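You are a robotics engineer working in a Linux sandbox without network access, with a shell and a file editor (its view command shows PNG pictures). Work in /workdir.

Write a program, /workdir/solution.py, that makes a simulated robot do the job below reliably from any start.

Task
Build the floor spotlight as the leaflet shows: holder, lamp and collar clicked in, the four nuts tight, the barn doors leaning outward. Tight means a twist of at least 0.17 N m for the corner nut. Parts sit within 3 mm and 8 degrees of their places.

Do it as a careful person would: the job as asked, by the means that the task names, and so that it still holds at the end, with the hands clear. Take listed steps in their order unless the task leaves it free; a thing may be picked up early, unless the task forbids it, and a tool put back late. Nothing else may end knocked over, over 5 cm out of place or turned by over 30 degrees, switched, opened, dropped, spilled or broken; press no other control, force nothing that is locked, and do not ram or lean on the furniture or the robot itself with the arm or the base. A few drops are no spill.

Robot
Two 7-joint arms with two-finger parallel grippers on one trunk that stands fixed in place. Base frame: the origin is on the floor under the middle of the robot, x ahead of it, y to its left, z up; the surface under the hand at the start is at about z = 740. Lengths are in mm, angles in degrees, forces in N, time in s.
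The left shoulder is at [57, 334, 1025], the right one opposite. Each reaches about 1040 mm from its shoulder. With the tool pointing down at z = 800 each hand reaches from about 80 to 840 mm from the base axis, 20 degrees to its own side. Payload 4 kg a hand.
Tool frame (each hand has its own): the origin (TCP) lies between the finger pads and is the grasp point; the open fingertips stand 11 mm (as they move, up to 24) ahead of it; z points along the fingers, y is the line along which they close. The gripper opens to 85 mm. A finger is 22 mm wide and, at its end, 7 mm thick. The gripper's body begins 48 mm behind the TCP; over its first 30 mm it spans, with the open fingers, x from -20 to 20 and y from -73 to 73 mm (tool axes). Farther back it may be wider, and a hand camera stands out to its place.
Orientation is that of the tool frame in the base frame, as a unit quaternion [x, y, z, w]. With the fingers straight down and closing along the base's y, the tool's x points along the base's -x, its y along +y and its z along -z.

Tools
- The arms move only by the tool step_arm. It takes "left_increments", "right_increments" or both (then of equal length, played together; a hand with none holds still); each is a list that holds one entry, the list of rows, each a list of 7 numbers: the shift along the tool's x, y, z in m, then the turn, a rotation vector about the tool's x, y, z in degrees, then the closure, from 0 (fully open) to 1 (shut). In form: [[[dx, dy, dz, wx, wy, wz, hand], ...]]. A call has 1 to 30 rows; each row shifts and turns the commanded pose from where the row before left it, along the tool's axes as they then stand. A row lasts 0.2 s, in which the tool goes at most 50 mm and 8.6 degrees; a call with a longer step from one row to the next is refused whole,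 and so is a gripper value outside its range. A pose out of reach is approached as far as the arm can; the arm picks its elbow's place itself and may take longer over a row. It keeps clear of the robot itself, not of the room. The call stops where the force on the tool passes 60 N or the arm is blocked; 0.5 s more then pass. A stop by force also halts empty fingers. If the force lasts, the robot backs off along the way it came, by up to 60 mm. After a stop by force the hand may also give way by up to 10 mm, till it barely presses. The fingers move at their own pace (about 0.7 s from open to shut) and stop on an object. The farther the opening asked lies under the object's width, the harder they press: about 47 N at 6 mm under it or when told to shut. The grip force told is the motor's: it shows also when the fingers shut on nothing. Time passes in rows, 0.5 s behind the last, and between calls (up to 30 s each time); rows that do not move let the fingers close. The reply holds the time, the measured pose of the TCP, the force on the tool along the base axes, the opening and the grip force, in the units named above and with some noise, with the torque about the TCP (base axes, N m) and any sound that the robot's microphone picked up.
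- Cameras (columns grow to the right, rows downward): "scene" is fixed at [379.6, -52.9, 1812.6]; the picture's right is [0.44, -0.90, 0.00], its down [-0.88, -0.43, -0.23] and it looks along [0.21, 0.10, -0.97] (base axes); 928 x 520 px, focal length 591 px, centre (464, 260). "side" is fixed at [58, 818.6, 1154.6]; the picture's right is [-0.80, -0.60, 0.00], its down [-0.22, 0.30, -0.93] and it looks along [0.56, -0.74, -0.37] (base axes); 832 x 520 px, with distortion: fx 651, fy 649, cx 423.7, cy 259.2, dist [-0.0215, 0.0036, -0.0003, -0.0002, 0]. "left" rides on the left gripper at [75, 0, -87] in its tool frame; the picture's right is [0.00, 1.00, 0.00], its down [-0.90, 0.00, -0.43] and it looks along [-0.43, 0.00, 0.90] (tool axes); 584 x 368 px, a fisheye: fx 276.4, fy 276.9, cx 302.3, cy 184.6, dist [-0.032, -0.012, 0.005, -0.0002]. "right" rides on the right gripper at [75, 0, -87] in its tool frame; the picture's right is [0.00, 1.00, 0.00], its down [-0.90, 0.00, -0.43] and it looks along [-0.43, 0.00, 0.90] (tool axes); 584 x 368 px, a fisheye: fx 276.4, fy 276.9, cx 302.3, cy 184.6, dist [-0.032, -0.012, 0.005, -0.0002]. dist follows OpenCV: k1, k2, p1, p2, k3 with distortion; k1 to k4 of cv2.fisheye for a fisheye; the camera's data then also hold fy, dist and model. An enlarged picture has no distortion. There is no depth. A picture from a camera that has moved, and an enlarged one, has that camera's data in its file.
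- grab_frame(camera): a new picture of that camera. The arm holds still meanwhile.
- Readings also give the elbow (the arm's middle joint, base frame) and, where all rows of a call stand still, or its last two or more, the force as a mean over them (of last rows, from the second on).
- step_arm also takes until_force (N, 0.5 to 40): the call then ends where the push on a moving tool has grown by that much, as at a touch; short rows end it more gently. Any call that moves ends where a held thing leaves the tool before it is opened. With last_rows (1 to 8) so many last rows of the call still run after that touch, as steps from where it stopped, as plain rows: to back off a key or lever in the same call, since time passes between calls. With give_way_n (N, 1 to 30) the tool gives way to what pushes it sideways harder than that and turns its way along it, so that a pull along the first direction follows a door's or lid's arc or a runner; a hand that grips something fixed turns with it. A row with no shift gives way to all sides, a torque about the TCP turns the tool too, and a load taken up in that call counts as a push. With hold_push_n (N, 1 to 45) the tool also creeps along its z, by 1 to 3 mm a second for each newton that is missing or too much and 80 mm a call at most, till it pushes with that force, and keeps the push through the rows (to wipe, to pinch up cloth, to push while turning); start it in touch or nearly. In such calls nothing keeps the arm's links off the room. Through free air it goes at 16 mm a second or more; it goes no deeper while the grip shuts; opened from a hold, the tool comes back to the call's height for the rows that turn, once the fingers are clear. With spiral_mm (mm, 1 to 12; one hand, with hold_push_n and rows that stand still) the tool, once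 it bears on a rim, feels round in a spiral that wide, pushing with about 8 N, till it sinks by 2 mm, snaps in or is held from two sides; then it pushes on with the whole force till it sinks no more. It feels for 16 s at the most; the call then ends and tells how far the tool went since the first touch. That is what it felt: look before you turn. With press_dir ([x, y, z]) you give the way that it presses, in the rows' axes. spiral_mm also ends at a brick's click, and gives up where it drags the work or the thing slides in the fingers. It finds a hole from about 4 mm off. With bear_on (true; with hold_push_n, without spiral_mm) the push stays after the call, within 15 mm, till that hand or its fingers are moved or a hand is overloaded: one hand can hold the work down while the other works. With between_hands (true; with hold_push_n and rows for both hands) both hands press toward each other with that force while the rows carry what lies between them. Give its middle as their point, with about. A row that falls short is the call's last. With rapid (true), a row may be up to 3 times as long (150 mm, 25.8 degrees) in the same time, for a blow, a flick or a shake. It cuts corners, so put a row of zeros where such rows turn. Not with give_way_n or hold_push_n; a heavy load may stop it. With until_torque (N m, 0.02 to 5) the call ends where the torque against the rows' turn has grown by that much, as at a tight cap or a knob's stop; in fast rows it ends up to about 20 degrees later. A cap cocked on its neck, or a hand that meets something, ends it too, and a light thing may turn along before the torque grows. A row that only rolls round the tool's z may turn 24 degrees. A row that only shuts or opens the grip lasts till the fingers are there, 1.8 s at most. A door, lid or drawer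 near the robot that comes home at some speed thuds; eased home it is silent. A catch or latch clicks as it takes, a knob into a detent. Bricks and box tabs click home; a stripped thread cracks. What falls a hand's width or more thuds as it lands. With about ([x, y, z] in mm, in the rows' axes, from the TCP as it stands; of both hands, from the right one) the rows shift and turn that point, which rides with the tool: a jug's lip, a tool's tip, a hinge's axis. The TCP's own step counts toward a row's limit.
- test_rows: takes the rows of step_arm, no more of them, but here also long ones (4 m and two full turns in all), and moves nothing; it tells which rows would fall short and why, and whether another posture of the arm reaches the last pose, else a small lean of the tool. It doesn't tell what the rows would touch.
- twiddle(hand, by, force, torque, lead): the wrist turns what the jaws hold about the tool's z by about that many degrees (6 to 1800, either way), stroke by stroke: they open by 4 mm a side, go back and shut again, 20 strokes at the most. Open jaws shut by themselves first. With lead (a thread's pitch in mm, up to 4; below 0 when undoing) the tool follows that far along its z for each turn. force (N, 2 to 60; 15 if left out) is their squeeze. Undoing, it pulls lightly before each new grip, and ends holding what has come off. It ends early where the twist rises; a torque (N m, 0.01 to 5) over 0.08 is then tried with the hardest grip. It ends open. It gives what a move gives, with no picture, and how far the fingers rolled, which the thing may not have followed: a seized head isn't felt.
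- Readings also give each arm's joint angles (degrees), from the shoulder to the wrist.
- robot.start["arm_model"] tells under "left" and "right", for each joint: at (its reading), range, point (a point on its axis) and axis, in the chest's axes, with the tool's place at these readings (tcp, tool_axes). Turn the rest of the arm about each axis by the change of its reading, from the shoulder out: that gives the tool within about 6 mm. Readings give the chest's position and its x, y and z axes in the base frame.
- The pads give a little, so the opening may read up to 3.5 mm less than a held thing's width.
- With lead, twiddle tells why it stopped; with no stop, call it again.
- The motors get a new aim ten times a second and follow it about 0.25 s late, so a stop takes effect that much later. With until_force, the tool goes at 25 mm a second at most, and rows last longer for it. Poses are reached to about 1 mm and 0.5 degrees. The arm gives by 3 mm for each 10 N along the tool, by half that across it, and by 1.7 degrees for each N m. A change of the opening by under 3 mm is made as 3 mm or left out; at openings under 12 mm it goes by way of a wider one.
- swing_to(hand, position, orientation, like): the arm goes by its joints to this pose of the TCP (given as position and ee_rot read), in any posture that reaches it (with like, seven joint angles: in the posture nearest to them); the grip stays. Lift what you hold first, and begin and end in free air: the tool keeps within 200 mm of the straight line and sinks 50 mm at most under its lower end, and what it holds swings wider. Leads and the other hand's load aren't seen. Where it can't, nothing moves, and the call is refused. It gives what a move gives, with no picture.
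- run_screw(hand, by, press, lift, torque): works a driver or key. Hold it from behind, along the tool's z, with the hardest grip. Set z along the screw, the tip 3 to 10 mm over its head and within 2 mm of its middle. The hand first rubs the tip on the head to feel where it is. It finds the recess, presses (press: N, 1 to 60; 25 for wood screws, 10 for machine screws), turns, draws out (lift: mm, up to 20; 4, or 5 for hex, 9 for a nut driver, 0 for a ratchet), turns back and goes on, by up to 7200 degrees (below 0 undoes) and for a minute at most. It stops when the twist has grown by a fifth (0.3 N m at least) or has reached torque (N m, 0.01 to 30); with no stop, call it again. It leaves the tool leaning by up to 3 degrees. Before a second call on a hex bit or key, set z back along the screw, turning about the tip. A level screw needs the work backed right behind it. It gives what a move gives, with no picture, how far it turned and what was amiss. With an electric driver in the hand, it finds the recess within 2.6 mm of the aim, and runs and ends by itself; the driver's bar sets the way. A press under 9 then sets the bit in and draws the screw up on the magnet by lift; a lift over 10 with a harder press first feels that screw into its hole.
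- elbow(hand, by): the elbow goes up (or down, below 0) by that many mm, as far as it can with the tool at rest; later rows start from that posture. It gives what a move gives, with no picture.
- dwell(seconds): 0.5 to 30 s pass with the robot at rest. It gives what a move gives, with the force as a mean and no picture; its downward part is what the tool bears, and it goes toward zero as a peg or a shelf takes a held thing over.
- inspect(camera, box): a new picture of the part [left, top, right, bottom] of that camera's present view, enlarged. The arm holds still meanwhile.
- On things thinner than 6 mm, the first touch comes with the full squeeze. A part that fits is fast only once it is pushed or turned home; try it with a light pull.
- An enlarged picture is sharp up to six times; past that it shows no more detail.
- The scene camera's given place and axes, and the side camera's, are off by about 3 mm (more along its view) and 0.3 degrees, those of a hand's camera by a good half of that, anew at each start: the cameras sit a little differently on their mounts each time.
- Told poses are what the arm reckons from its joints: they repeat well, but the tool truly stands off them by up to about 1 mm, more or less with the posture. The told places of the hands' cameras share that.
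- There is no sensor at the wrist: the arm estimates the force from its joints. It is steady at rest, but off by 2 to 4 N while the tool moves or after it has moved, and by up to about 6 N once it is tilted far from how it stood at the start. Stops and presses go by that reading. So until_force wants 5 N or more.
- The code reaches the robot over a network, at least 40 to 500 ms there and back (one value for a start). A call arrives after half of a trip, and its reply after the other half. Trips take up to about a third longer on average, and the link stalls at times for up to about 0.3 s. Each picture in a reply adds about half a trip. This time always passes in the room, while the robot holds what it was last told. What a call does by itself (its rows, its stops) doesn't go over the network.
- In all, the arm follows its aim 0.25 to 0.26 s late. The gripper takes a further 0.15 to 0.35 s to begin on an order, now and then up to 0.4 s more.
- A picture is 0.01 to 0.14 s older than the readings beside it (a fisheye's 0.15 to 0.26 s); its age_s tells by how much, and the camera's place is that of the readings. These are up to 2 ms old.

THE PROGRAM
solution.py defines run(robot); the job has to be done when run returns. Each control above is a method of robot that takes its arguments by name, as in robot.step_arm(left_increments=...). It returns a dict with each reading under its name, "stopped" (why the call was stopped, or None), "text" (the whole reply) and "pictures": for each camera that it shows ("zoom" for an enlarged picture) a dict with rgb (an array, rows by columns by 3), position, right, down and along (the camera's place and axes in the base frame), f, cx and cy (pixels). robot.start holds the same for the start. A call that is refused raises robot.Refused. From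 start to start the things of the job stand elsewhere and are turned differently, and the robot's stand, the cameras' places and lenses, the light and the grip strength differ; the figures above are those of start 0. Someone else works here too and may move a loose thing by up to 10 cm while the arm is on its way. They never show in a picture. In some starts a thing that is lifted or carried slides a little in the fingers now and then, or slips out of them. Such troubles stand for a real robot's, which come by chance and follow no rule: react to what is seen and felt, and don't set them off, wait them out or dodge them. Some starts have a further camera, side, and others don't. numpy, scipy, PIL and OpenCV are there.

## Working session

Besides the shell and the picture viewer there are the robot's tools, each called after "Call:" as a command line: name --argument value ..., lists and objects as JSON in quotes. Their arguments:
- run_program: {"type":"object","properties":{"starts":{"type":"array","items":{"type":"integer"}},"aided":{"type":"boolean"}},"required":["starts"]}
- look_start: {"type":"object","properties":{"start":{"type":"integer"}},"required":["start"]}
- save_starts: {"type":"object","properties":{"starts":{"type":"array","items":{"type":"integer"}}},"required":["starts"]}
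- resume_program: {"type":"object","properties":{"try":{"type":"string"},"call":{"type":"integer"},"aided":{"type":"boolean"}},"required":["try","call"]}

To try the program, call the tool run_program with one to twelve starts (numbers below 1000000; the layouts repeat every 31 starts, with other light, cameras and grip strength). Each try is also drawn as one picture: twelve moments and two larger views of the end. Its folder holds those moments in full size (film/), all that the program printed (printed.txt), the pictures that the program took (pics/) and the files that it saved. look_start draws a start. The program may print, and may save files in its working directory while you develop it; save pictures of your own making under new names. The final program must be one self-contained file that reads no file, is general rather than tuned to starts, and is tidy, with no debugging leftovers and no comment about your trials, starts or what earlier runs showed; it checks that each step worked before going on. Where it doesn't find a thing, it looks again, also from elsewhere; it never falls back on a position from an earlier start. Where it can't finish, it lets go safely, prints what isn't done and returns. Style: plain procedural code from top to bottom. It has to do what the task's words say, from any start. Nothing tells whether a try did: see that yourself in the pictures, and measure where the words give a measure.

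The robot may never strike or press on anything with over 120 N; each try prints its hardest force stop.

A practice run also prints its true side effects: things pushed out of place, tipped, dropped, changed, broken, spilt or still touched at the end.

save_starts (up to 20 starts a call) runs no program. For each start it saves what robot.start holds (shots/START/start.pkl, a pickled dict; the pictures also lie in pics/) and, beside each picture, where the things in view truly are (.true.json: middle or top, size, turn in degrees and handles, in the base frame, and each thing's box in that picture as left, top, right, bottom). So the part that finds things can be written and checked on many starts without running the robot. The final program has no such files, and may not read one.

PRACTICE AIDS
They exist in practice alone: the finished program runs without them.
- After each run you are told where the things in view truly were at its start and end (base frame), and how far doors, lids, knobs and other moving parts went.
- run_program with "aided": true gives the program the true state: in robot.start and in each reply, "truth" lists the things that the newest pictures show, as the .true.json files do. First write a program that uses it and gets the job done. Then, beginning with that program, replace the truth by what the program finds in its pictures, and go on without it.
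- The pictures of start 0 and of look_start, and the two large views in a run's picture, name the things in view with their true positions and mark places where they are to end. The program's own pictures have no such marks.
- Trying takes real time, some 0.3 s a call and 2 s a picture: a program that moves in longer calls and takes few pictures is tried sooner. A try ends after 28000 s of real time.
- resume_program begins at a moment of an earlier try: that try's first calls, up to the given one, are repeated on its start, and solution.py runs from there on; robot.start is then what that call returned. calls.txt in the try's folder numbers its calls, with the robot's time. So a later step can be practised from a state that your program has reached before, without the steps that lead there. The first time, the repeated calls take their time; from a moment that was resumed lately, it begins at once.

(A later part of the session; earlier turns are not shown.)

```bash
cd /workdir && cat dev/p8_job.py; sed -n 118,150p dev/p5_plan.py
```

```text
# ---------------------------------------------------------------- knowing where things are

def loose(kind):
    return [thing for thing in of_kind(kind) if "seat" not in thing]


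def forget(thing):
    state["haunts"].append((thing["kind"], thing["pose"]))
    state["things"] = [other for other in state["things"] if other is not thing]


def lose(thing):
    """Notes that the thing has to be sought, beginning where it was."""
    forget(thing)
    state["lost at"] = np.append(centre_of(thing)[:2], TABLE)
    raise Trouble("the %s is not where it was" % thing["kind"])


def survey():
    """Seeks what is missing in the scene camera's pictures."""
    for hand in HANDS:
        park(hand)
    pictures, known = scene_tiles(), len(state["things"])
    read_table(pictures, plan_view(pictures, (-50, -750), (1100, 1150), 1.5))
    for thing in state["things"][known:]:
        thing.update(survey=state["readings"]["time"], unsure=known > 0 or thing.get("unsure") or thing["kind"] in ("leaf", "lamp", "mount"))
    return pictures


def study(point, half):
    """Seeks what is missing within half (mm) of the point, with a hand's camera and from two sides."""
    cost, hand, poses = vantage(point, 1.8 * half)
    if cost == np.inf:
        return
    park(other_than(hand))
    set_grip(hand, 85)
    pictures, views, known = [], [], len(state["things"])
    for pose in poses:
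        travel(hand, pose)
        pictures.append(look(hand, point, half))
        views.append(plan_view(pictures[-1:], point[:2] - half, point[:2] + half, 1.0))
        views[-1]["image"][silhouette(*hand_solid(hand), views[-1])] = 0
    read_close_up(pictures, views)
    for thing in state["things"][known:]:
        thing["unsure"] = norm((centre_of(thing) - point)[:2]) > half - radius_of(SHAPES[thing["kind"]]) > 30


def make_sure(thing):
    """Finds a doubtful thing anew from nearby, or notes that it is none."""
    count, place = len(of_kind(thing["kind"])), centre_of(thing)
    forget(thing)
    study(np.append(place[:2], TABLE + 10), 100)
    if len(of_kind(thing["kind"])) < count:
        state["refuted"].append((thing["kind"], thing["pose"][:3, 3]))
        lose(thing)


def seek(kind):
    """Looks for a loose part of that kind: from above, then all over the table from nearby."""
    survey()
    low, high = state["table"].min(0), state["table"].max(0)
    for y in np.arange(high[1] - 130, low[1], -200):
        for x in np.arange(low[0] + 130, high[0], 200):
            if not loose(kind) and inland([(x, y)])[0] > -30:
                study(np.array([x, y, TABLE]), 150)
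    if not loose(kind):
        state["refuted"], state["troubles"] = [], state["troubles"] + 3
        raise Trouble("no %s is to be seen" % kind)


def find_chassis():
    """Finds the chassis, and its front by the label. What is built on it goes along."""
    if "chassis" in state:
        move(state["chassis"], shift(x=5000) @ state["chassis"]["pose"])
        state["things"] = [thing for thing in state["things"] if thing is not state["chassis"]]
    for _ in range(3):
        pictures = survey()
        for chassis in of_kind("chassis"):
            chassis["pose"] = max((chassis["pose"] @ like for like in likes("chassis")),
                                  key=lambda pose: sum(lettering(picture, pose) for picture in pictures))
            if "chassis" in state:
                move(state["chassis"], chassis["pose"])
            else:
                state["things"].append({"kind": "studs", "pose": chassis["pose"], "seat": np.eye(4)})
            chassis["seat"], state["chassis"] = np.eye(4), chassis
            return
    raise Trouble("the chassis is not to be seen")


def enough(score):
    """Whether so many of a thing's edges show that it is there. Less will do each time a step has gone wrong."""
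    return score > 0.38 * 0.9 ** state["troubles"]


def settle(thing, pose):
    """Sets a thing to its pose as seen from nearby. The scene camera's error, thus known, is taken off what it saw with it."""
    survey_time, error = thing.pop("survey", None), pose[:3, 3] - thing["pose"][:3, 3]
    for other in state["things"]:
        if other.get("survey", -1) == survey_time and angle_between(pose[2, :3], thing["pose"][2, :3]) < 1:
            move(other, shift(*error[:2]) @ other["pose"])
    thing["pose"] = laid_flat(thing["kind"], pose)


def play_of(thing):
    """How far off a thing's pose may be: little in height and tilt if it lies flat or stands upright."""
    flat = min(angle_between(thing["pose"][2, :3], lie[2, :3]) for lie in (*KINDS[thing["kind"]]["lies"], np.eye(4))) < 3
    if not KINDS[thing["kind"]]["loose"]:
        return 2, 2, 0.1, 0.1, 0.1, 3
    return (2, 2, 1, 0.3, 0.3, 3) if flat and thing["kind"] != "mount" else (2, 2, 2, 3, 3, 3)


def refine(hand, thing):
    """Looks at a thing and its neighbours from where the hand is, and corrects their poses."""
    half = radius_of(SHAPES[thing["kind"]]) + 45
    picture = look(hand, centre_of(thing), half)
    pose, score = locate(thing, [picture], 14, play_of(thing))
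    if not enough(score):
        lose(thing)
    settle(thing, pose)
    for other in state["things"]:
        if "survey" in other and "seat" not in other and other["kind"] != "leaflet" \
                and norm(centre_of(other) - centre_of(thing)) < half + radius_of(SHAPES[other["kind"]]) / 2:
            pose, score = locate(other, [picture], 6, play_of(other), swivel=2)
            if score > 0.45:
                other["pose"] = pose
                del other["survey"]


def refine_assembly(hand):
    """Looks at what is built from where the hand is, and corrects its pose: by the mount, once that hides the chassis."""
    picture, play = look(hand, carry(state["chassis"]["pose"], Z * 90), 105), (2, 2, 0.7, 0.15, 0.15, 2)
    for marker in [mount for mount in of_kind("mount") if "seat" in mount] + [state["chassis"]]:
        pose, score = locate(marker, [picture], 14, play, swivel=3)
        if score < 0.5:
            farther, better = locate(marker, [picture], 30, play, swivel=18)
            pose, score = (farther, better) if better > score + 0.08 else (pose, score)
        if enough(score):
            state["chassis"].pop("survey", None)
            return move(state["chassis"], pose @ inv(marker["pose"]) @ state["chassis"]["pose"])
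    find_chassis()
    raise Trouble("the chassis is not where it was")


def seat_of(step):
    host = of_kind(step["host"])[0]
    return host["pose"] @ inv(host["seat"]) @ step["seat"]


# ---------------------------------------------------------------- taking and passing on

def slide_axes(hand):
    """The ways in which a part can slide in the fingers, and the axis about which it can turn there."""
    return tool(hand)[:3, (2, 0, 1)]


def gripped(hand, grip):
    return max(0.9, grip["width"] - 5) < reading(hand, "grip_width") < grip["width"] + 3


def check_hold():
    """Makes sure that the part is still in the hand, and measures how it sits there."""
    hold = state["hold"]
    hand, thing, grip = hold["hand"], hold["thing"], hold["grip"]
    carry_along()
    if not gripped(hand, grip):
        raise Trouble("the %s has slipped" % thing["kind"])
    if facing(thing, (tool(hand) @ state["lenses"][hand]["mount"])[:3, 3]) < 0.25:
        return
    picture, firm = look(hand, centre_of(thing), radius_of(SHAPES[thing["kind"]]) + 12), grip["cost"] < 1.5
    play = (1, 1, 0.25, 0.7, 0.7, 3) if firm else (1.5, 1.5, 1, 4, 2, 4)
    sights = [locate(thing, [picture], 5, play, slide_axes(hand), 9)]
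    for twist in () if sights[0][1] > (0.55 if firm else 0.65) else (0,) if firm else (0, 10, -10):
        thing["pose"] = tool(hand) @ turn_z(twist) @ inv(grip["frame"])
        pose, score = locate(thing, [picture], 15, np.maximum(play, (2, 2, 0, 0, 0, 5)), slide_axes(hand), 35)
        sights.append((pose, score - (0.15 if firm else 0.05)))
    thing["pose"], score = max(sights, key=lambda sight: sight[1])
    hold["grip"] = {**grip, "frame": inv(thing["pose"]) @ tool(hand)}
    if not enough(score + 0.03):
        put_aside()
        raise Trouble("the %s sits badly in the hand" % thing["kind"])


def close_on(hand, thing, grip):
    """Goes in from a little way off and grips the thing. For a shallow grip the fingertips ride on the table."""
    goal = thing["pose"] @ grip["frame"]
    if over_table(goal, grip) < 1.2:
        goal = shift(z=-0.6 - over_table(goal, grip)) @ goal
    line(hand, goal, 5, until_force=8)
    if norm(tool(hand)[:3, 3] - goal[:3, 3]) < 3:
        set_grip(hand, 0)
        if gripped(hand, grip):
            frame = inv(thing["pose"]) @ tool(hand)
            frame = frame @ shift(y=carry(inv(frame), grip["frame"][:3, 3])[1])
            return {"hand": hand, "thing": thing, "grip": {**grip, "frame": frame}, "origin": thing["pose"], "came from": goal[:3, 3]}
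    open_and_leave(hand, grip)
    thing.update(views=[], unsure=True)
    state["failed"].append(grip["frame"])
    raise Trouble("the %s could not be gripped" % thing["kind"])


def open_and_leave(hand, grip, back=35):
    set_grip(hand, opening_for(min(grip["width"], reading(hand, "grip_width") + 1)))
    line(hand, state["aim"][hand] @ shift(z=-back), 12)


def lift_for(thing):
    """How far a part has to rise to be free of what holds it."""
    place = carry(inv(state["chassis"]["pose"]) @ thing["pose"], SHAPES[thing["kind"]]["points"])
    return max(40, 140 - place[:, 2].min()) if np.abs(place[:, :2].mean(0)).max() < 56 else 40


def pick_up(thing, way):
    hand, grip, thing["pose"] = way["hand"], way["grip"], way["pose"]
    set_grip(hand, opening_for(grip["width"]))
    travel(hand, thing["pose"] @ grip["frame"] @ shift(z=-30))
    picture = look(hand, centre_of(thing), radius_of(SHAPES[thing["kind"]]) + 15)
    pose, score = locate(thing, [picture], 3, (0.7, 0.7, 0.4, 0.4, 0.4, 1), swivel=0)
    if not enough(score + 0.05):
        lose(thing)
    thing["pose"], lift = laid_flat(thing["kind"], pose), lift_for(thing)
    state["haunts"].append((thing["kind"], thing["pose"]))
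    line(hand, thing["pose"] @ grip["frame"] @ shift(z=-24))
    state["hold"] = close_on(hand, thing, grip)
    line(hand, shift(z=lift) @ state["aim"][hand], 10)
    check_hold()


def slide_clear(thing, plan):
    """Presses the fingertips on the thing and draws it along the table. It then has to be found anew."""
    hand, grip = plan["first"]["hand"], plan["first"]["grip"]
    start = thing["pose"] @ grip["frame"]
    state["slid"].append(plan["slide"])
    set_grip(hand, grip["width"])
    travel(hand, shift(z=8) @ start @ shift(z=-25))
    line(hand, shift(z=8) @ start, 5, until_force=8)
    line(hand, shift(z=-16) @ state["aim"][hand], 4, until_force=5)
    thing.update(views=[], unsure=True)
    if tool(hand)[2, 3] < start[2, 3] + 4:
        press(hand, straight(state["aim"][hand], shift(*plan["slide"]) @ state["aim"][hand], max(4, norm(plan["slide"]) / 25)), 9, until_force=18)
        thing["pose"] = shift(*(tool(hand) - start)[:2, 3]) @ thing["pose"]
    line(hand, shift(z=8) @ state["aim"][hand])
    line(hand, state["aim"][hand] @ shift(z=-35), 12)


def pass_over(plan):
    hold, grip = state["hold"], plan["taken"]
    giver, taker, thing = hold["hand"], other_than(hold["hand"]), hold["thing"]
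    travel(giver, plan["meeting"] @ hold["grip"]["frame"])
    check_hold()
    set_grip(taker, 60)
    travel(taker, thing["pose"] @ grip["frame"] @ shift(z=-80))
    picture = look(taker, centre_of(thing), radius_of(SHAPES[thing["kind"]]) + 15)
    thing["pose"] = locate(thing, [picture], 5, (1.5, 1.5, 1.5, 1, 1, 3), slide_axes(giver))[0]
    set_grip(taker, opening_for(grip["width"]))
    line(taker, thing["pose"] @ grip["frame"] @ shift(z=-28), 20)
    state["hold"] = {**close_on(taker, thing, grip), "origin": hold["origin"]}
    thing["handover"] = thing.get("handover", 0) + 1
    open_and_leave(giver, hold["grip"], 80)
    park(giver)
    check_hold()


def lower_and_let_go(goal):
    """Lowers the part in the hand till it bears on something, and leaves it there."""
    hold = state["hold"]
    line(hold["hand"], goal, 5, until_force=6)
    carry_along()
    hold["thing"].update(views=[], unsure=hold["thing"]["kind"] in ("leaf", "lamp"))
    state["hold"] = None
    open_and_leave(hold["hand"], hold["grip"])


def set_down(way):
    hold = state["hold"]
    hand, thing = hold["hand"], hold["thing"]
    travel(hand, shift(z=40) @ way["pose"] @ hold["grip"]["frame"])
    lower_and_let_go(shift(z=-2 * SHY) @ way["pose"] @ hold["grip"]["frame"])
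    thing.update(pose=shift(z=-SHY) @ way["pose"], relay=thing.get("relay", 0) + 1)


def put_aside():
    """Sets the part in the hand down: where it was taken from, else on a free place."""
    hold = state["hold"]
    thing, kind = hold["thing"], hold["thing"]["kind"]
    spots = [spot for spot, _ in free_spots(kind, [thing])[:200:5]]
    options = [[shift(*spot) @ resting(kind, turn_z(yaw) @ placed(lie, (0, 0, 0))) for lie in lies for yaw in range(0, 360, 30)]
               for lies in (KINDS[kind]["lies"], [thing["pose"]]) for spot in spots]
    for poses in [[hold["origin"]]] + options:
        for way in ways_to_hold(kind, shift(z=SHY) @ poses, [hold["grip"]], [thing], 40, [hold["hand"]]):
            return set_down(way)
    lower_and_let_go(shift(z=TABLE - tool(hold["hand"])[2, 3]) @ state["aim"][hold["hand"]])
    width, skew = high - low, norm((centres[0] - centres[1])[::2])
    frame = tip @ shift(0, (low + high) / 2, -tip_of(width))
    widest, slant = (36, 0.3) if kind == "leaf" else (82.5, 0.17)
    if not 2 < width < widest or skew > 2 + slant * width or room(frame, hand_boxes(width + 1.2, opening_for(width)), surface(kind)) < 0.4:
        return None
    lever = norm(carry(tip, np.mean(centres, 0)) - SHAPES[kind]["skin"].mean(0))
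    return {"frame": frame, "width": width, "cost": (2 + lever / 10) / min(spreads) + 8 * skew / (width + 5) + (0.4 if width > 78 else 0)}


def pinch_tips(kind):
    """Groups of like frames for the fingertips: at the part's pinches, and close above the table that a flat part lies on."""
    for point, across, inward, dips in PINCHES[kind]:
        pinch = shift(*point)
        pinch[:3, :3] = np.c_[np.cross(across, inward), across, inward]
        for lean in (0, 8, -8, 17, -17, 30, -30, 45, -45, 60, -60):
            for dip in dips:
                yield [pinch @ shift(aside, 0, dip - 11 * abs(np.sin(np.radians(lean)))) @ turn_y(lean) for aside in (0, 3, -3, 6, -6)]
    for lie in KINDS[kind]["lies"] if kind in ("leaf", "lamp") else ():
        for yaw in range(0, 180, 10):
            for lean in (0, 20, -20, 35, -35, 48, -48, 58, -58):
                floor = inv(resting(kind, lie)) @ turn_z(yaw) @ shift(z=TABLE + 0.5 + 11 * abs(np.sin(np.radians(lean))))
                yield [floor @ shift(aside) @ DOWN @ turn_y(lean) for aside in range(-54, 55, 2)]


def grips_of(kind):
    """All the grips on a part: the tool's frame in the part's frame, the width, and a cost for a weak hold."""
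    if kind not in state["grips"]:
        groups = [[grip for grip in (grip_at(kind, tip) for tip in tips) if grip] for tips in pinch_tips(kind)]
        grips = [min(group, key=lambda grip: round(grip["cost"], 1)) for group in groups if group]
        state["grips"][kind] = grips + [{**grip, "frame": grip["frame"] @ turn_z(180)} for grip in grips]
    return state["grips"][kind]
```

```bash
cd /workdir && cat dev/p9_seat.py
```

```text
# ---------------------------------------------------------------- seating a part

def rise_for(step):
    """How far above its seat a part is clear of all that is built."""
    return max(step["entry"] + (20 if step["kind"] == "nut" else 14), 151 - step["seat"][2, 3])


def ways_to_seat(step, grips, without, hands=HANDS):
    poses = shift(z=step["proud"]) @ seat_of(step) @ likes(step["kind"])
    return ways_to_hold(step["kind"], poses, grips, without, rise_for(step) - step["proud"], hands)


def over_seat(step, height):
    """The pose of the hand that holds its part so high above the seat."""
    return shift(z=height) @ seat_of(step) @ step["like"] @ state["hold"]["grip"]["frame"]


def call_witness(drop):
    """Brings the free hand near the one that holds a part. Returns that hand with each pose from which it is to look."""
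    hand = other_than(state["hold"]["hand"])
    poses = witness_poses(hand, state["hold"]["thing"], drop)
    if poses:
        set_grip(hand, 85)
        travel(hand, poses[0])
        refine_assembly(hand)
    return [(hand, pose) for pose in poses]


def bearings(step, thing, hand, witnesses):
    """Pictures of the part with its host, from the witnesses and from the hand. The first corrects the host's pose;
    the others are brought to agree with it on where the host is."""
    host, pictures = of_kind(step["host"])[0], []
    mouth = carry(seat_of(step), Z * (step["entry"] + SHAPES[step["kind"]]["points"][:, 2].min()))
    for eye, pose in witnesses + [(hand, tool(hand))] * (not witnesses or in_view(hand, mouth)):
        if rows_between(tool(eye), pose) > 0.3:
            travel(eye, pose)
        picture = look(eye, (centre_of(thing) + mouth) / 2, max(65, radius_of(SHAPES[step["kind"]]) + 32))
        seen, score = locate(host, [picture], 3, (1.5, 1.5, 1.5 if pictures else 0.5, 0.1, 0.1, 0.2 if pictures else 1.5), swivel=0)
        if enough(score) and pictures:
            pictures.append({**picture, "pose": host["pose"] @ inv(seen) @ picture["pose"]})
        elif enough(score):
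            move(host, seen)
        pictures = pictures or [picture]
    return pictures


def line_up(step):
    """Brings the part in the hand close over its seat and measures it against its host. Returns the witnesses."""
    hold = state["hold"]
    hand, thing, rise = hold["hand"], hold["thing"], rise_for(step)
    hover = over_seat(step, rise)
    aside = raised(hand, shift(*unit(hover[:3, 0] * (1, 1, 0)) * -65) @ hover, 0) if step["kind"] in ("mount", "collar") else None
    travel(hand, hover if aside is None else aside)
    check_hold()
    if step["kind"] not in FLAT:
        refine_assembly(hand)
        line(hand, over_seat(step, rise))
        line(hand, over_seat(step, min(rise, step["entry"] + 20)), 5, until_force=10)
        carry_along()
    witnesses = call_witness(rise) if step["kind"] in FLAT or step.get("missed") else []
    pictures = bearings(step, thing, hand, witnesses)
    if len(pictures) > 1:
        pose, score = locate(thing, pictures, 9, (2, 2, 2, 2, 2, 4), slide_axes(hand), 20)
    else:
        pose, score = locate(thing, pictures, 2, (0.3, 0.5, 0.25, 0.4, 0.4, 1), slide_axes(hand), 0)
    if enough(score):
        hold["grip"] = {**hold["grip"], "frame": inv(pose) @ tool(hand)}
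    if not gripped(hand, hold["grip"]) \
            or not ways_to_hold(step["kind"], [shift(z=step["proud"]) @ seat_of(step) @ step["like"]], [hold["grip"]], [thing], 0, [hand]):
        line(hand, shift(z=max(0, hover[2, 3] - tool(hand)[2, 3])) @ state["aim"][hand], 10)
        raise Trouble("the %s sits badly in the hand" % step["kind"])
    return witnesses


def feel_in(step):
    """Lowers the part in the hand till it bears on something, and tries a little to one side each time that this is the rim.
    Returns how far it stays above its place."""
    hand, goal, depth = state["hold"]["hand"], over_seat(step, step["proud"]), step["entry"] - step["proud"]
    line(hand, shift(z=max(tool(hand)[2, 3] - goal[2, 3], depth + 8)) @ goal)
    line(hand, shift(z=depth + 6) @ goal, 3, until_force=8)
    rim = goal[2, 3] + depth - 1.6
    for count in range(0 if tool(hand)[2, 3] > rim + 10 else 3 if step["snug"] else 14):
        aim = shift(*carry(turn_z(137.5 * count), X * 0.45 * np.sqrt(count))) @ goal
        above, inside, below = (shift(z=height) @ aim for height in (depth + 3, depth - 7, -11))
        line(hand, above)
        follow(hand, straight(state["aim"][hand], inside, 1.3) + straight(inside, below, max(1.5, depth / 20)), until_force=6)
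        if step["snug"] and state["clicks"] < step["clicks"]:
            rim = max(rim, tool(hand)[2, 3] - 1.8)
            press(hand, [state["aim"][hand]] * 8, 22, spiral_mm=2.5)
            relieve(hand)
        if tool(hand)[2, 3] < rim or state["clicks"] >= step["clicks"] > 0 or not gripped(hand, state["hold"]["grip"]):
            break
    for _ in range(3):
        height = tool(hand)[2, 3]
        if goal[2, 3] + 1.3 < height < rim and gripped(hand, state["hold"]["grip"]):
            line(hand, shift(z=goal[2, 3] - height - 13) @ state["aim"][hand], max(1.5, depth / 25), until_force=9)
        if tool(hand)[2, 3] > height - 0.3:
            break
    carry_along()
    return tool(hand)[2, 3] - goal[2, 3]


def put_home(step, way):
    """Puts the part in the hand into its seat and lets go."""
    hold = state["hold"]
    hand, step["like"] = hold["hand"], inv(shift(z=step["proud"]) @ seat_of(step)) @ way["pose"]
    witnesses = line_up(step)
    short = feel_in(step)
    if gripped(hand, hold["grip"]) and short > max(2.4, (step["entry"] - step["proud"]) / 2):
        line(hand, shift(z=max(rise_for(step) - step["proud"] - short, 5)) @ state["aim"][hand], 8)
        step["missed"] = step.get("missed", 0) + 1
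        if step["missed"] % 3 == 0:
            park(other_than(hand))
            put_aside()
        raise Trouble("the %s will not go in" % step["kind"])
    state["hold"] = None
    open_and_leave(hand, hold["grip"])
    check_seat(step, hold["thing"], hand, witnesses[-1:], -step["proud"] - 2.5 < short < 2)


def check_seat(step, thing, hand, witnesses, felt_home):
    """Looks whether the part lies in its seat. If so, it is from now on one with the chassis."""
    pictures, let_go = bearings(step, thing, hand, witnesses), thing["pose"]
    seat, foot = seat_of(step) @ step["like"], Z * (SHAPES[step["kind"]]["points"][:, 2].min() + step["entry"] / 2)
    sagged = [shift(z=step["proud"]) @ seat @ shift(*foot) @ turn_x(-tilt) @ shift(*-foot) for tilt in {0, step["sag"] / 2, step["sag"]}]
    sights = []
    for thing["pose"] in sagged + [let_go]:
        sights.append(locate(thing, pictures, 0, (1, 1, 1.5, 1.5, 1.5, 1.5)))
    pose, score = max(sights, key=lambda sight: sight[1])
    off = carry(pose, foot) - carry(seat, foot)
    looks_home = norm(off[:2]) < 2.5 and -2.5 < off[2] < step["proud"] + 2.4 and angle_between(pose[:3, 2], seat[:3, 2]) < 3.5 + step["sag"]
    if not (looks_home and enough(score + (0.1 if felt_home else -0.15)) or state["clicks"] >= step["clicks"] > 0):
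        step["missed"] = step.get("missed", 0) + 1
        pose, score = max((pose, score), locate(thing, pictures, 15, (3, 3, 3, 6, 6, 6), slide_axes(hand), 35), key=lambda sight: sight[1])
        if not enough(score - 0.1):
            lose(thing)
        thing.update(pose=pose, views=[], unsure=False)
        raise Trouble("the %s is not in its seat" % step["kind"])
    thing.update(pose=pose if step["kind"] == "leaf" else seat, seat=step["seat"] @ step["like"])
    step["part"] = thing


def centre_on(hand, part, height):
    """Corrects the place of a seated part that stands so high above its seat."""
    refine_assembly(hand)
    seat = part["pose"]
    part["pose"] = shift(z=height) @ seat
    picture = look(hand, centre_of(part), radius_of(SHAPES[part["kind"]]) + 20)
    pose, score = locate(part, [picture], 2, (1, 1, 0.4, 0.2, 0.2, 1), swivel=0)
    part["pose"] = shift(*(pose - seat)[:2, 3]) @ seat if enough(score) else seat


def click_in(step):
    """Pushes the seated part straight down with the fingertips, ever harder, till it clicks."""
    part, (top, width) = step["part"], step["push"]
    grips = [{"frame": shift(z=top + step["proud"]) @ turn_z(45) @ DOWN @ turn_y(lean) @ shift(z=-tip_of(width)),
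              "width": width, "cost": abs(lean) / 3} for lean in (0, 3, -3, 6, -6, 10, -10)]
    ways = ways_to_hold(step["kind"], part["pose"] @ likes(step["kind"]), grips, [part], 20)
    if not ways:
        raise Trouble("the %s cannot be pushed" % step["kind"])
    way = min(ways, key=lambda way: way["cost"] + way["grip"]["cost"] + norm(centre_of(part) - state["shoulder"][way["hand"]]) / 25)
    hand, frame = way["hand"], inv(part["pose"]) @ way["pose"] @ way["grip"]["frame"]
    park(other_than(hand))
    set_grip(hand, width)
    travel(hand, shift(z=20) @ part["pose"] @ frame)
    centre_on(hand, part, step["proud"])
    goal = part["pose"] @ frame
    for above in (12, 7, 4):
        line(hand, shift(z=above) @ goal)
    line(hand, shift(z=-8) @ goal, 3, until_force=6)
    lean = np.zeros(3)
    for force in np.repeat((12, 18, 24, 30, 35, 40, 45), 2):
        drift = (goal - tool(hand))[:3, 3] * (1, 1, 0)
        lean += drift
        if press(hand, between(state["aim"][hand], shift(*drift) @ state["aim"][hand], 6), force)["stopped"]:
            lean[:] = 0
            break
        if state["clicks"] >= step["clicks"]:
            break
    line(hand, shift(*(Z * 0.75 * reading(hand, "ft_force")[2] - lean)) @ state["aim"][hand], 6)
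    relieve(hand)
    line(hand, shift(z=25) @ state["aim"][hand], 10)
    if state["clicks"] < step["clicks"]:
        step["pushed"] = step.get("pushed", 0) + 1
        if step["pushed"] % 3 == 0 and not step["done"]:
            del step["part"], part["seat"]
        raise Trouble("the %s has not clicked" % step["kind"])


def stroke_for(nut):
    """The hand that can best turn the nut clockwise by rolling its wrist, and its poses on the way, relative to the nut.
    It leans only as far as its reach demands."""
    points, boxes, best = obstacles(centre_of(nut), [nut]), hand_boxes(22.4, 29), (np.inf,)
    for hand in HANDS:
        outward = centre_of(nut) - state["shoulder"][hand]
        for lean in range(16):
            pivot = shift(*carry(nut["pose"], Z * (10.2 + lean / 25))) @ turn_z(heading(outward)) @ turn_y(-lean)
            tools = np.array([pivot @ turn_z(-yaw) @ DOWN @ shift(z=3.8 - lean / 25 - tip_of(22.4)) for yaw in range(0, 360, 8)])
            strains = strain(hand, shift(z=8) @ tools) + (np.abs(joints_for(hand, tools)[:, 5]) > 135)
            runs = ndimage.label([cost < 1.2 and room(pose, boxes, points) > 0.5 for pose, cost in zip(tools, strains)] * 2)[0]
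            run = np.flatnonzero(runs == np.bincount(runs, minlength=2)[1:].argmax() + 1)[:37] % len(tools)
            cost = 30 / max(len(run), 1) + lean / 5 + strains.min() + norm(outward) / 1000
            if len(run) > 9 and cost < best[0]:
                best = cost, hand, inv(nut["pose"]) @ tools[run]
    if best[0] == np.inf:
        raise Trouble("the nut cannot be turned")
    return best[1:]


def holds_twist(hand, poses):
    """Rolls the hand through the poses with open fingers, then with the hardest grip. Tells whether the nut adds the twist asked for."""
    idle = [follow(hand, [pose])[hand + "_torque"][2] for pose in poses[1:]]
    follow(hand, poses[::-2])
    set_grip(hand, 0)
    twists = sorted(follow(hand, [pose])[hand + "_torque"][2] for pose in poses[1:])
    return np.mean(twists[len(twists) // 2:]) - np.mean(idle) > TIGHT + 0.02


def tighten(step):
    """Screws the nut down, stroke by stroke, till it lies on the mount and is tight. The long strokes are made
    with a light grip, which slips before the chassis turns."""
    nut, tight = step["part"], False
    hand, frames = stroke_for(nut)
    park(other_than(hand))
    set_grip(hand, 29)
    travel(hand, nut["pose"] @ frames[0] @ shift(z=-30))
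    height = max(0, step["proud"] - step.setdefault("turns", 0))
    centre_on(hand, nut, height)
    goal, most = shift(z=height) @ nut["pose"] @ frames[0], max(step["turns"] + 2, step["proud"] + 3)
    line(hand, goal @ shift(z=-16))
    line(hand, goal, 4, until_force=8)
    if rows_between(tool(hand), goal, 4) > 1:
        line(hand, goal @ shift(z=-25), 12)
        raise Trouble("the fingers do not get round the nut")
    while step["turns"] < most:
        poses = list(shift(z=max(0, step["proud"] - step["turns"] - 0.7)) @ nut["pose"] @ frames)
        stroke = poses[::3]
        if step["turns"] > step["proud"]:
            tight, stroke = holds_twist(hand, poses[:9]), poses[9::3]
            if tight:
                break
        set_grip(hand, 19.5)
        if follow(hand, stroke)["stopped"] or not gripped(hand, {"width": 22.4}):
            break
        step["turns"] += (len(poses[::3]) - 1) * 24 / 360
        set_grip(hand, 29)
        follow(hand, poses[::3][::-1])
        raise_elbow(hand)
    open_and_leave(hand, {"width": 21}, 25)
    refine_assembly(hand)
    pose, score = locate(nut, [look(hand, centre_of(nut), 30)], 0, (0.5, 0.5, 3, 0.5, 0.5, 1))
    if not tight or not enough(score) or pose[2, 3] > nut["pose"][2, 3] + 3:
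        raise Trouble("the nut is not tight")


# ---------------------------------------------------------------- the job

def plan_for(step):
    """The best part for the step, and the way to get it to its seat."""
    kind, hold, best = step["kind"], state["hold"], ({"cost": np.inf}, None)
    direct = ways_to_seat(step, [hold["grip"]], [hold["thing"]], [hold["hand"]]) if hold else []
    if direct:
        return {"cost": 0, "last": direct[0]}, hold["thing"]
    for thing in [hold["thing"]] if hold else loose(kind):
        if hold:
            firsts = [{"hand": hold["hand"], "grip": hold["grip"], "cost": 0, "index": -1}]
        else:
            firsts = ways_to_hold(kind, thing["pose"] @ likes(kind), grips_of(kind), [thing], lift_for(thing))
        plan = route(thing, firsts, ways_to_seat(step, grips_of(kind), [thing]))
        awkward = price(plan["first"]) if "first" in plan else np.inf
        awkward += len(state["failed"]) - len(state["slid"]) - (0 if kind in ("leaf", "filter") else 5)
        if not hold and awkward > 5 and (slide := slide_for(thing))["cost"] < min(2 * awkward - 7, 12 + 3 * state["troubles"]):
            plan = {**slide, "cost": slide["cost"] + 20}
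        plan["cost"] -= 3 * bool(thing.get("views"))
        if plan["cost"] < best[0]["cost"]:
            best = plan, thing
    return best


def fetch(step):
    """Does the next action that brings a part nearer to the step's seat."""
    if not state["hold"]:
        if "lost at" in state:
            return study(state.pop("lost at"), 150)
        if not loose(step["kind"]):
            return seek(step["kind"])
        for thing in loose(step["kind"]):
            if thing.get("unsure"):
                return make_sure(thing)
    state["refuted"] = []
    plan, thing = plan_for(step)
    if thing is None:
        if state["hold"]:
            put_aside()
        for thing in loose(step["kind"]):
            thing["unsure"] = True
        vary_grips(step["kind"])
        raise Trouble("there is no way to take a %s to its seat" % step["kind"])
    if not state["hold"]:
        way, views = plan["first"], thing.setdefault("views", [])
        hand, goal = way["hand"], way["pose"] @ way["grip"]["frame"]
        park(other_than(hand))
        if len(views) < 3 and not any(hand == other and norm(turn_vector(inv(view) @ goal)) < 35 for other, view in views):
            set_grip(hand, 70)
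            travel(hand, viewpoint(hand, goal))
            refine(hand, thing)
            views.append((hand, goal))
        elif "slide" in plan:
            slide_clear(thing, plan)
        else:
            pick_up(thing, way)
    elif "last" in plan:
        park(other_than(state["hold"]["hand"]))
        put_home(step, plan["last"])
    elif "down" in plan:
        set_down(plan["down"])
    else:
        pass_over(plan)


def recover():
    """Eases the hands after trouble, and notes a part that has slipped out of them."""
    call("dwell", seconds=2)
    for hand in HANDS:
        relieve(hand)
    hold = state["hold"]
    if hold and not gripped(hold["hand"], hold["grip"]):
        carry_along()
        hold["grip"] = {**hold["grip"], "width": set_grip(hold["hand"], 0)}
        if hold["grip"]["width"] > 0.9:
            put_aside()
        else:
            back = hold["came from"] - tool(hold["hand"])[:3, 3]
            move(hold["thing"], shift(*unit(back) * min(norm(back), 70)) @ hold["thing"]["pose"])
        state["hold"] = None
        lose(hold["thing"])


def advance(step):
    """Does the next action that the step calls for. A part that has sprung out of its catch is clicked in again first."""
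    sprung = [other for other in state["steps"] if other["done"] and state["clicks"] < other["clicks"]]
    if sprung and not step["push"] and not state["hold"]:
        click_in(sprung[-1])
    elif "part" not in step:
        fetch(step)
    elif state["clicks"] < step["clicks"]:
        click_in(step)
    else:
        if step["kind"] == "nut":
            tighten(step)
        step["done"] = True


def begin(robot):
    pictures = robot.start["pictures"]
    state.update(robot=robot, readings=dict(robot.start), things=[], refuted=[], haunts=[], failed=[], grips={}, hold=None, clicks=0, troubles=0,
                 correction=dict.fromkeys(HANDS, np.eye(4)), closure=dict.fromkeys(HANDS, 0.0))
    state["steps"] = [{**step, "clicks": sum(bool(other["push"]) for other in STEPS[:index + 1]) * bool(step["push"]), "done": False}
                      for index, step in enumerate(STEPS)]
    state["shoulder"] = {hand: np.array(robot.start["chest position"]) + (60, 330 * SIDE[hand], 0) for hand in HANDS}
    state["aim"] = {hand: tool(hand) for hand in HANDS}
    state["lenses"] = {"scene": pictures["scene"], **{hand: {**pictures[hand], "mount": inv(tool(hand)) @ camera_pose(pictures[hand])} for hand in HANDS}}
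    for hand in HANDS:
        calibrate(hand)
    find_chassis()


def build():
    """Takes the steps in their order, each till it is done or has gone wrong too often."""
    for step in state["steps"]:
        state["troubles"], state["failed"], state["slid"], troubled = 0, [], [], False
        for _ in range(60):
            try:
                if troubled:
                    recover()
                troubled = False
                if not step["done"]:
                    advance(step)
            except (Trouble, state["robot"].Refused) as trouble:
                print("%s: %s" % (step["kind"], trouble))
                state["troubles"], troubled = state["troubles"] + 1, True
                if state["troubles"] > 8:
                    break
        if not step["done"]:
            return


def run(robot):
    try:
        begin(robot)
        build()
        if state["hold"]:
            put_aside()
        for hand in HANDS:
            park(hand)
    except (Trouble, robot.Refused) as trouble:
        print(trouble)
    left = [step["kind"] for step in state["steps"] if not step["done"]]
    print("Not done: " + ", ".join(left) if left else "The spotlight is built.")
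```

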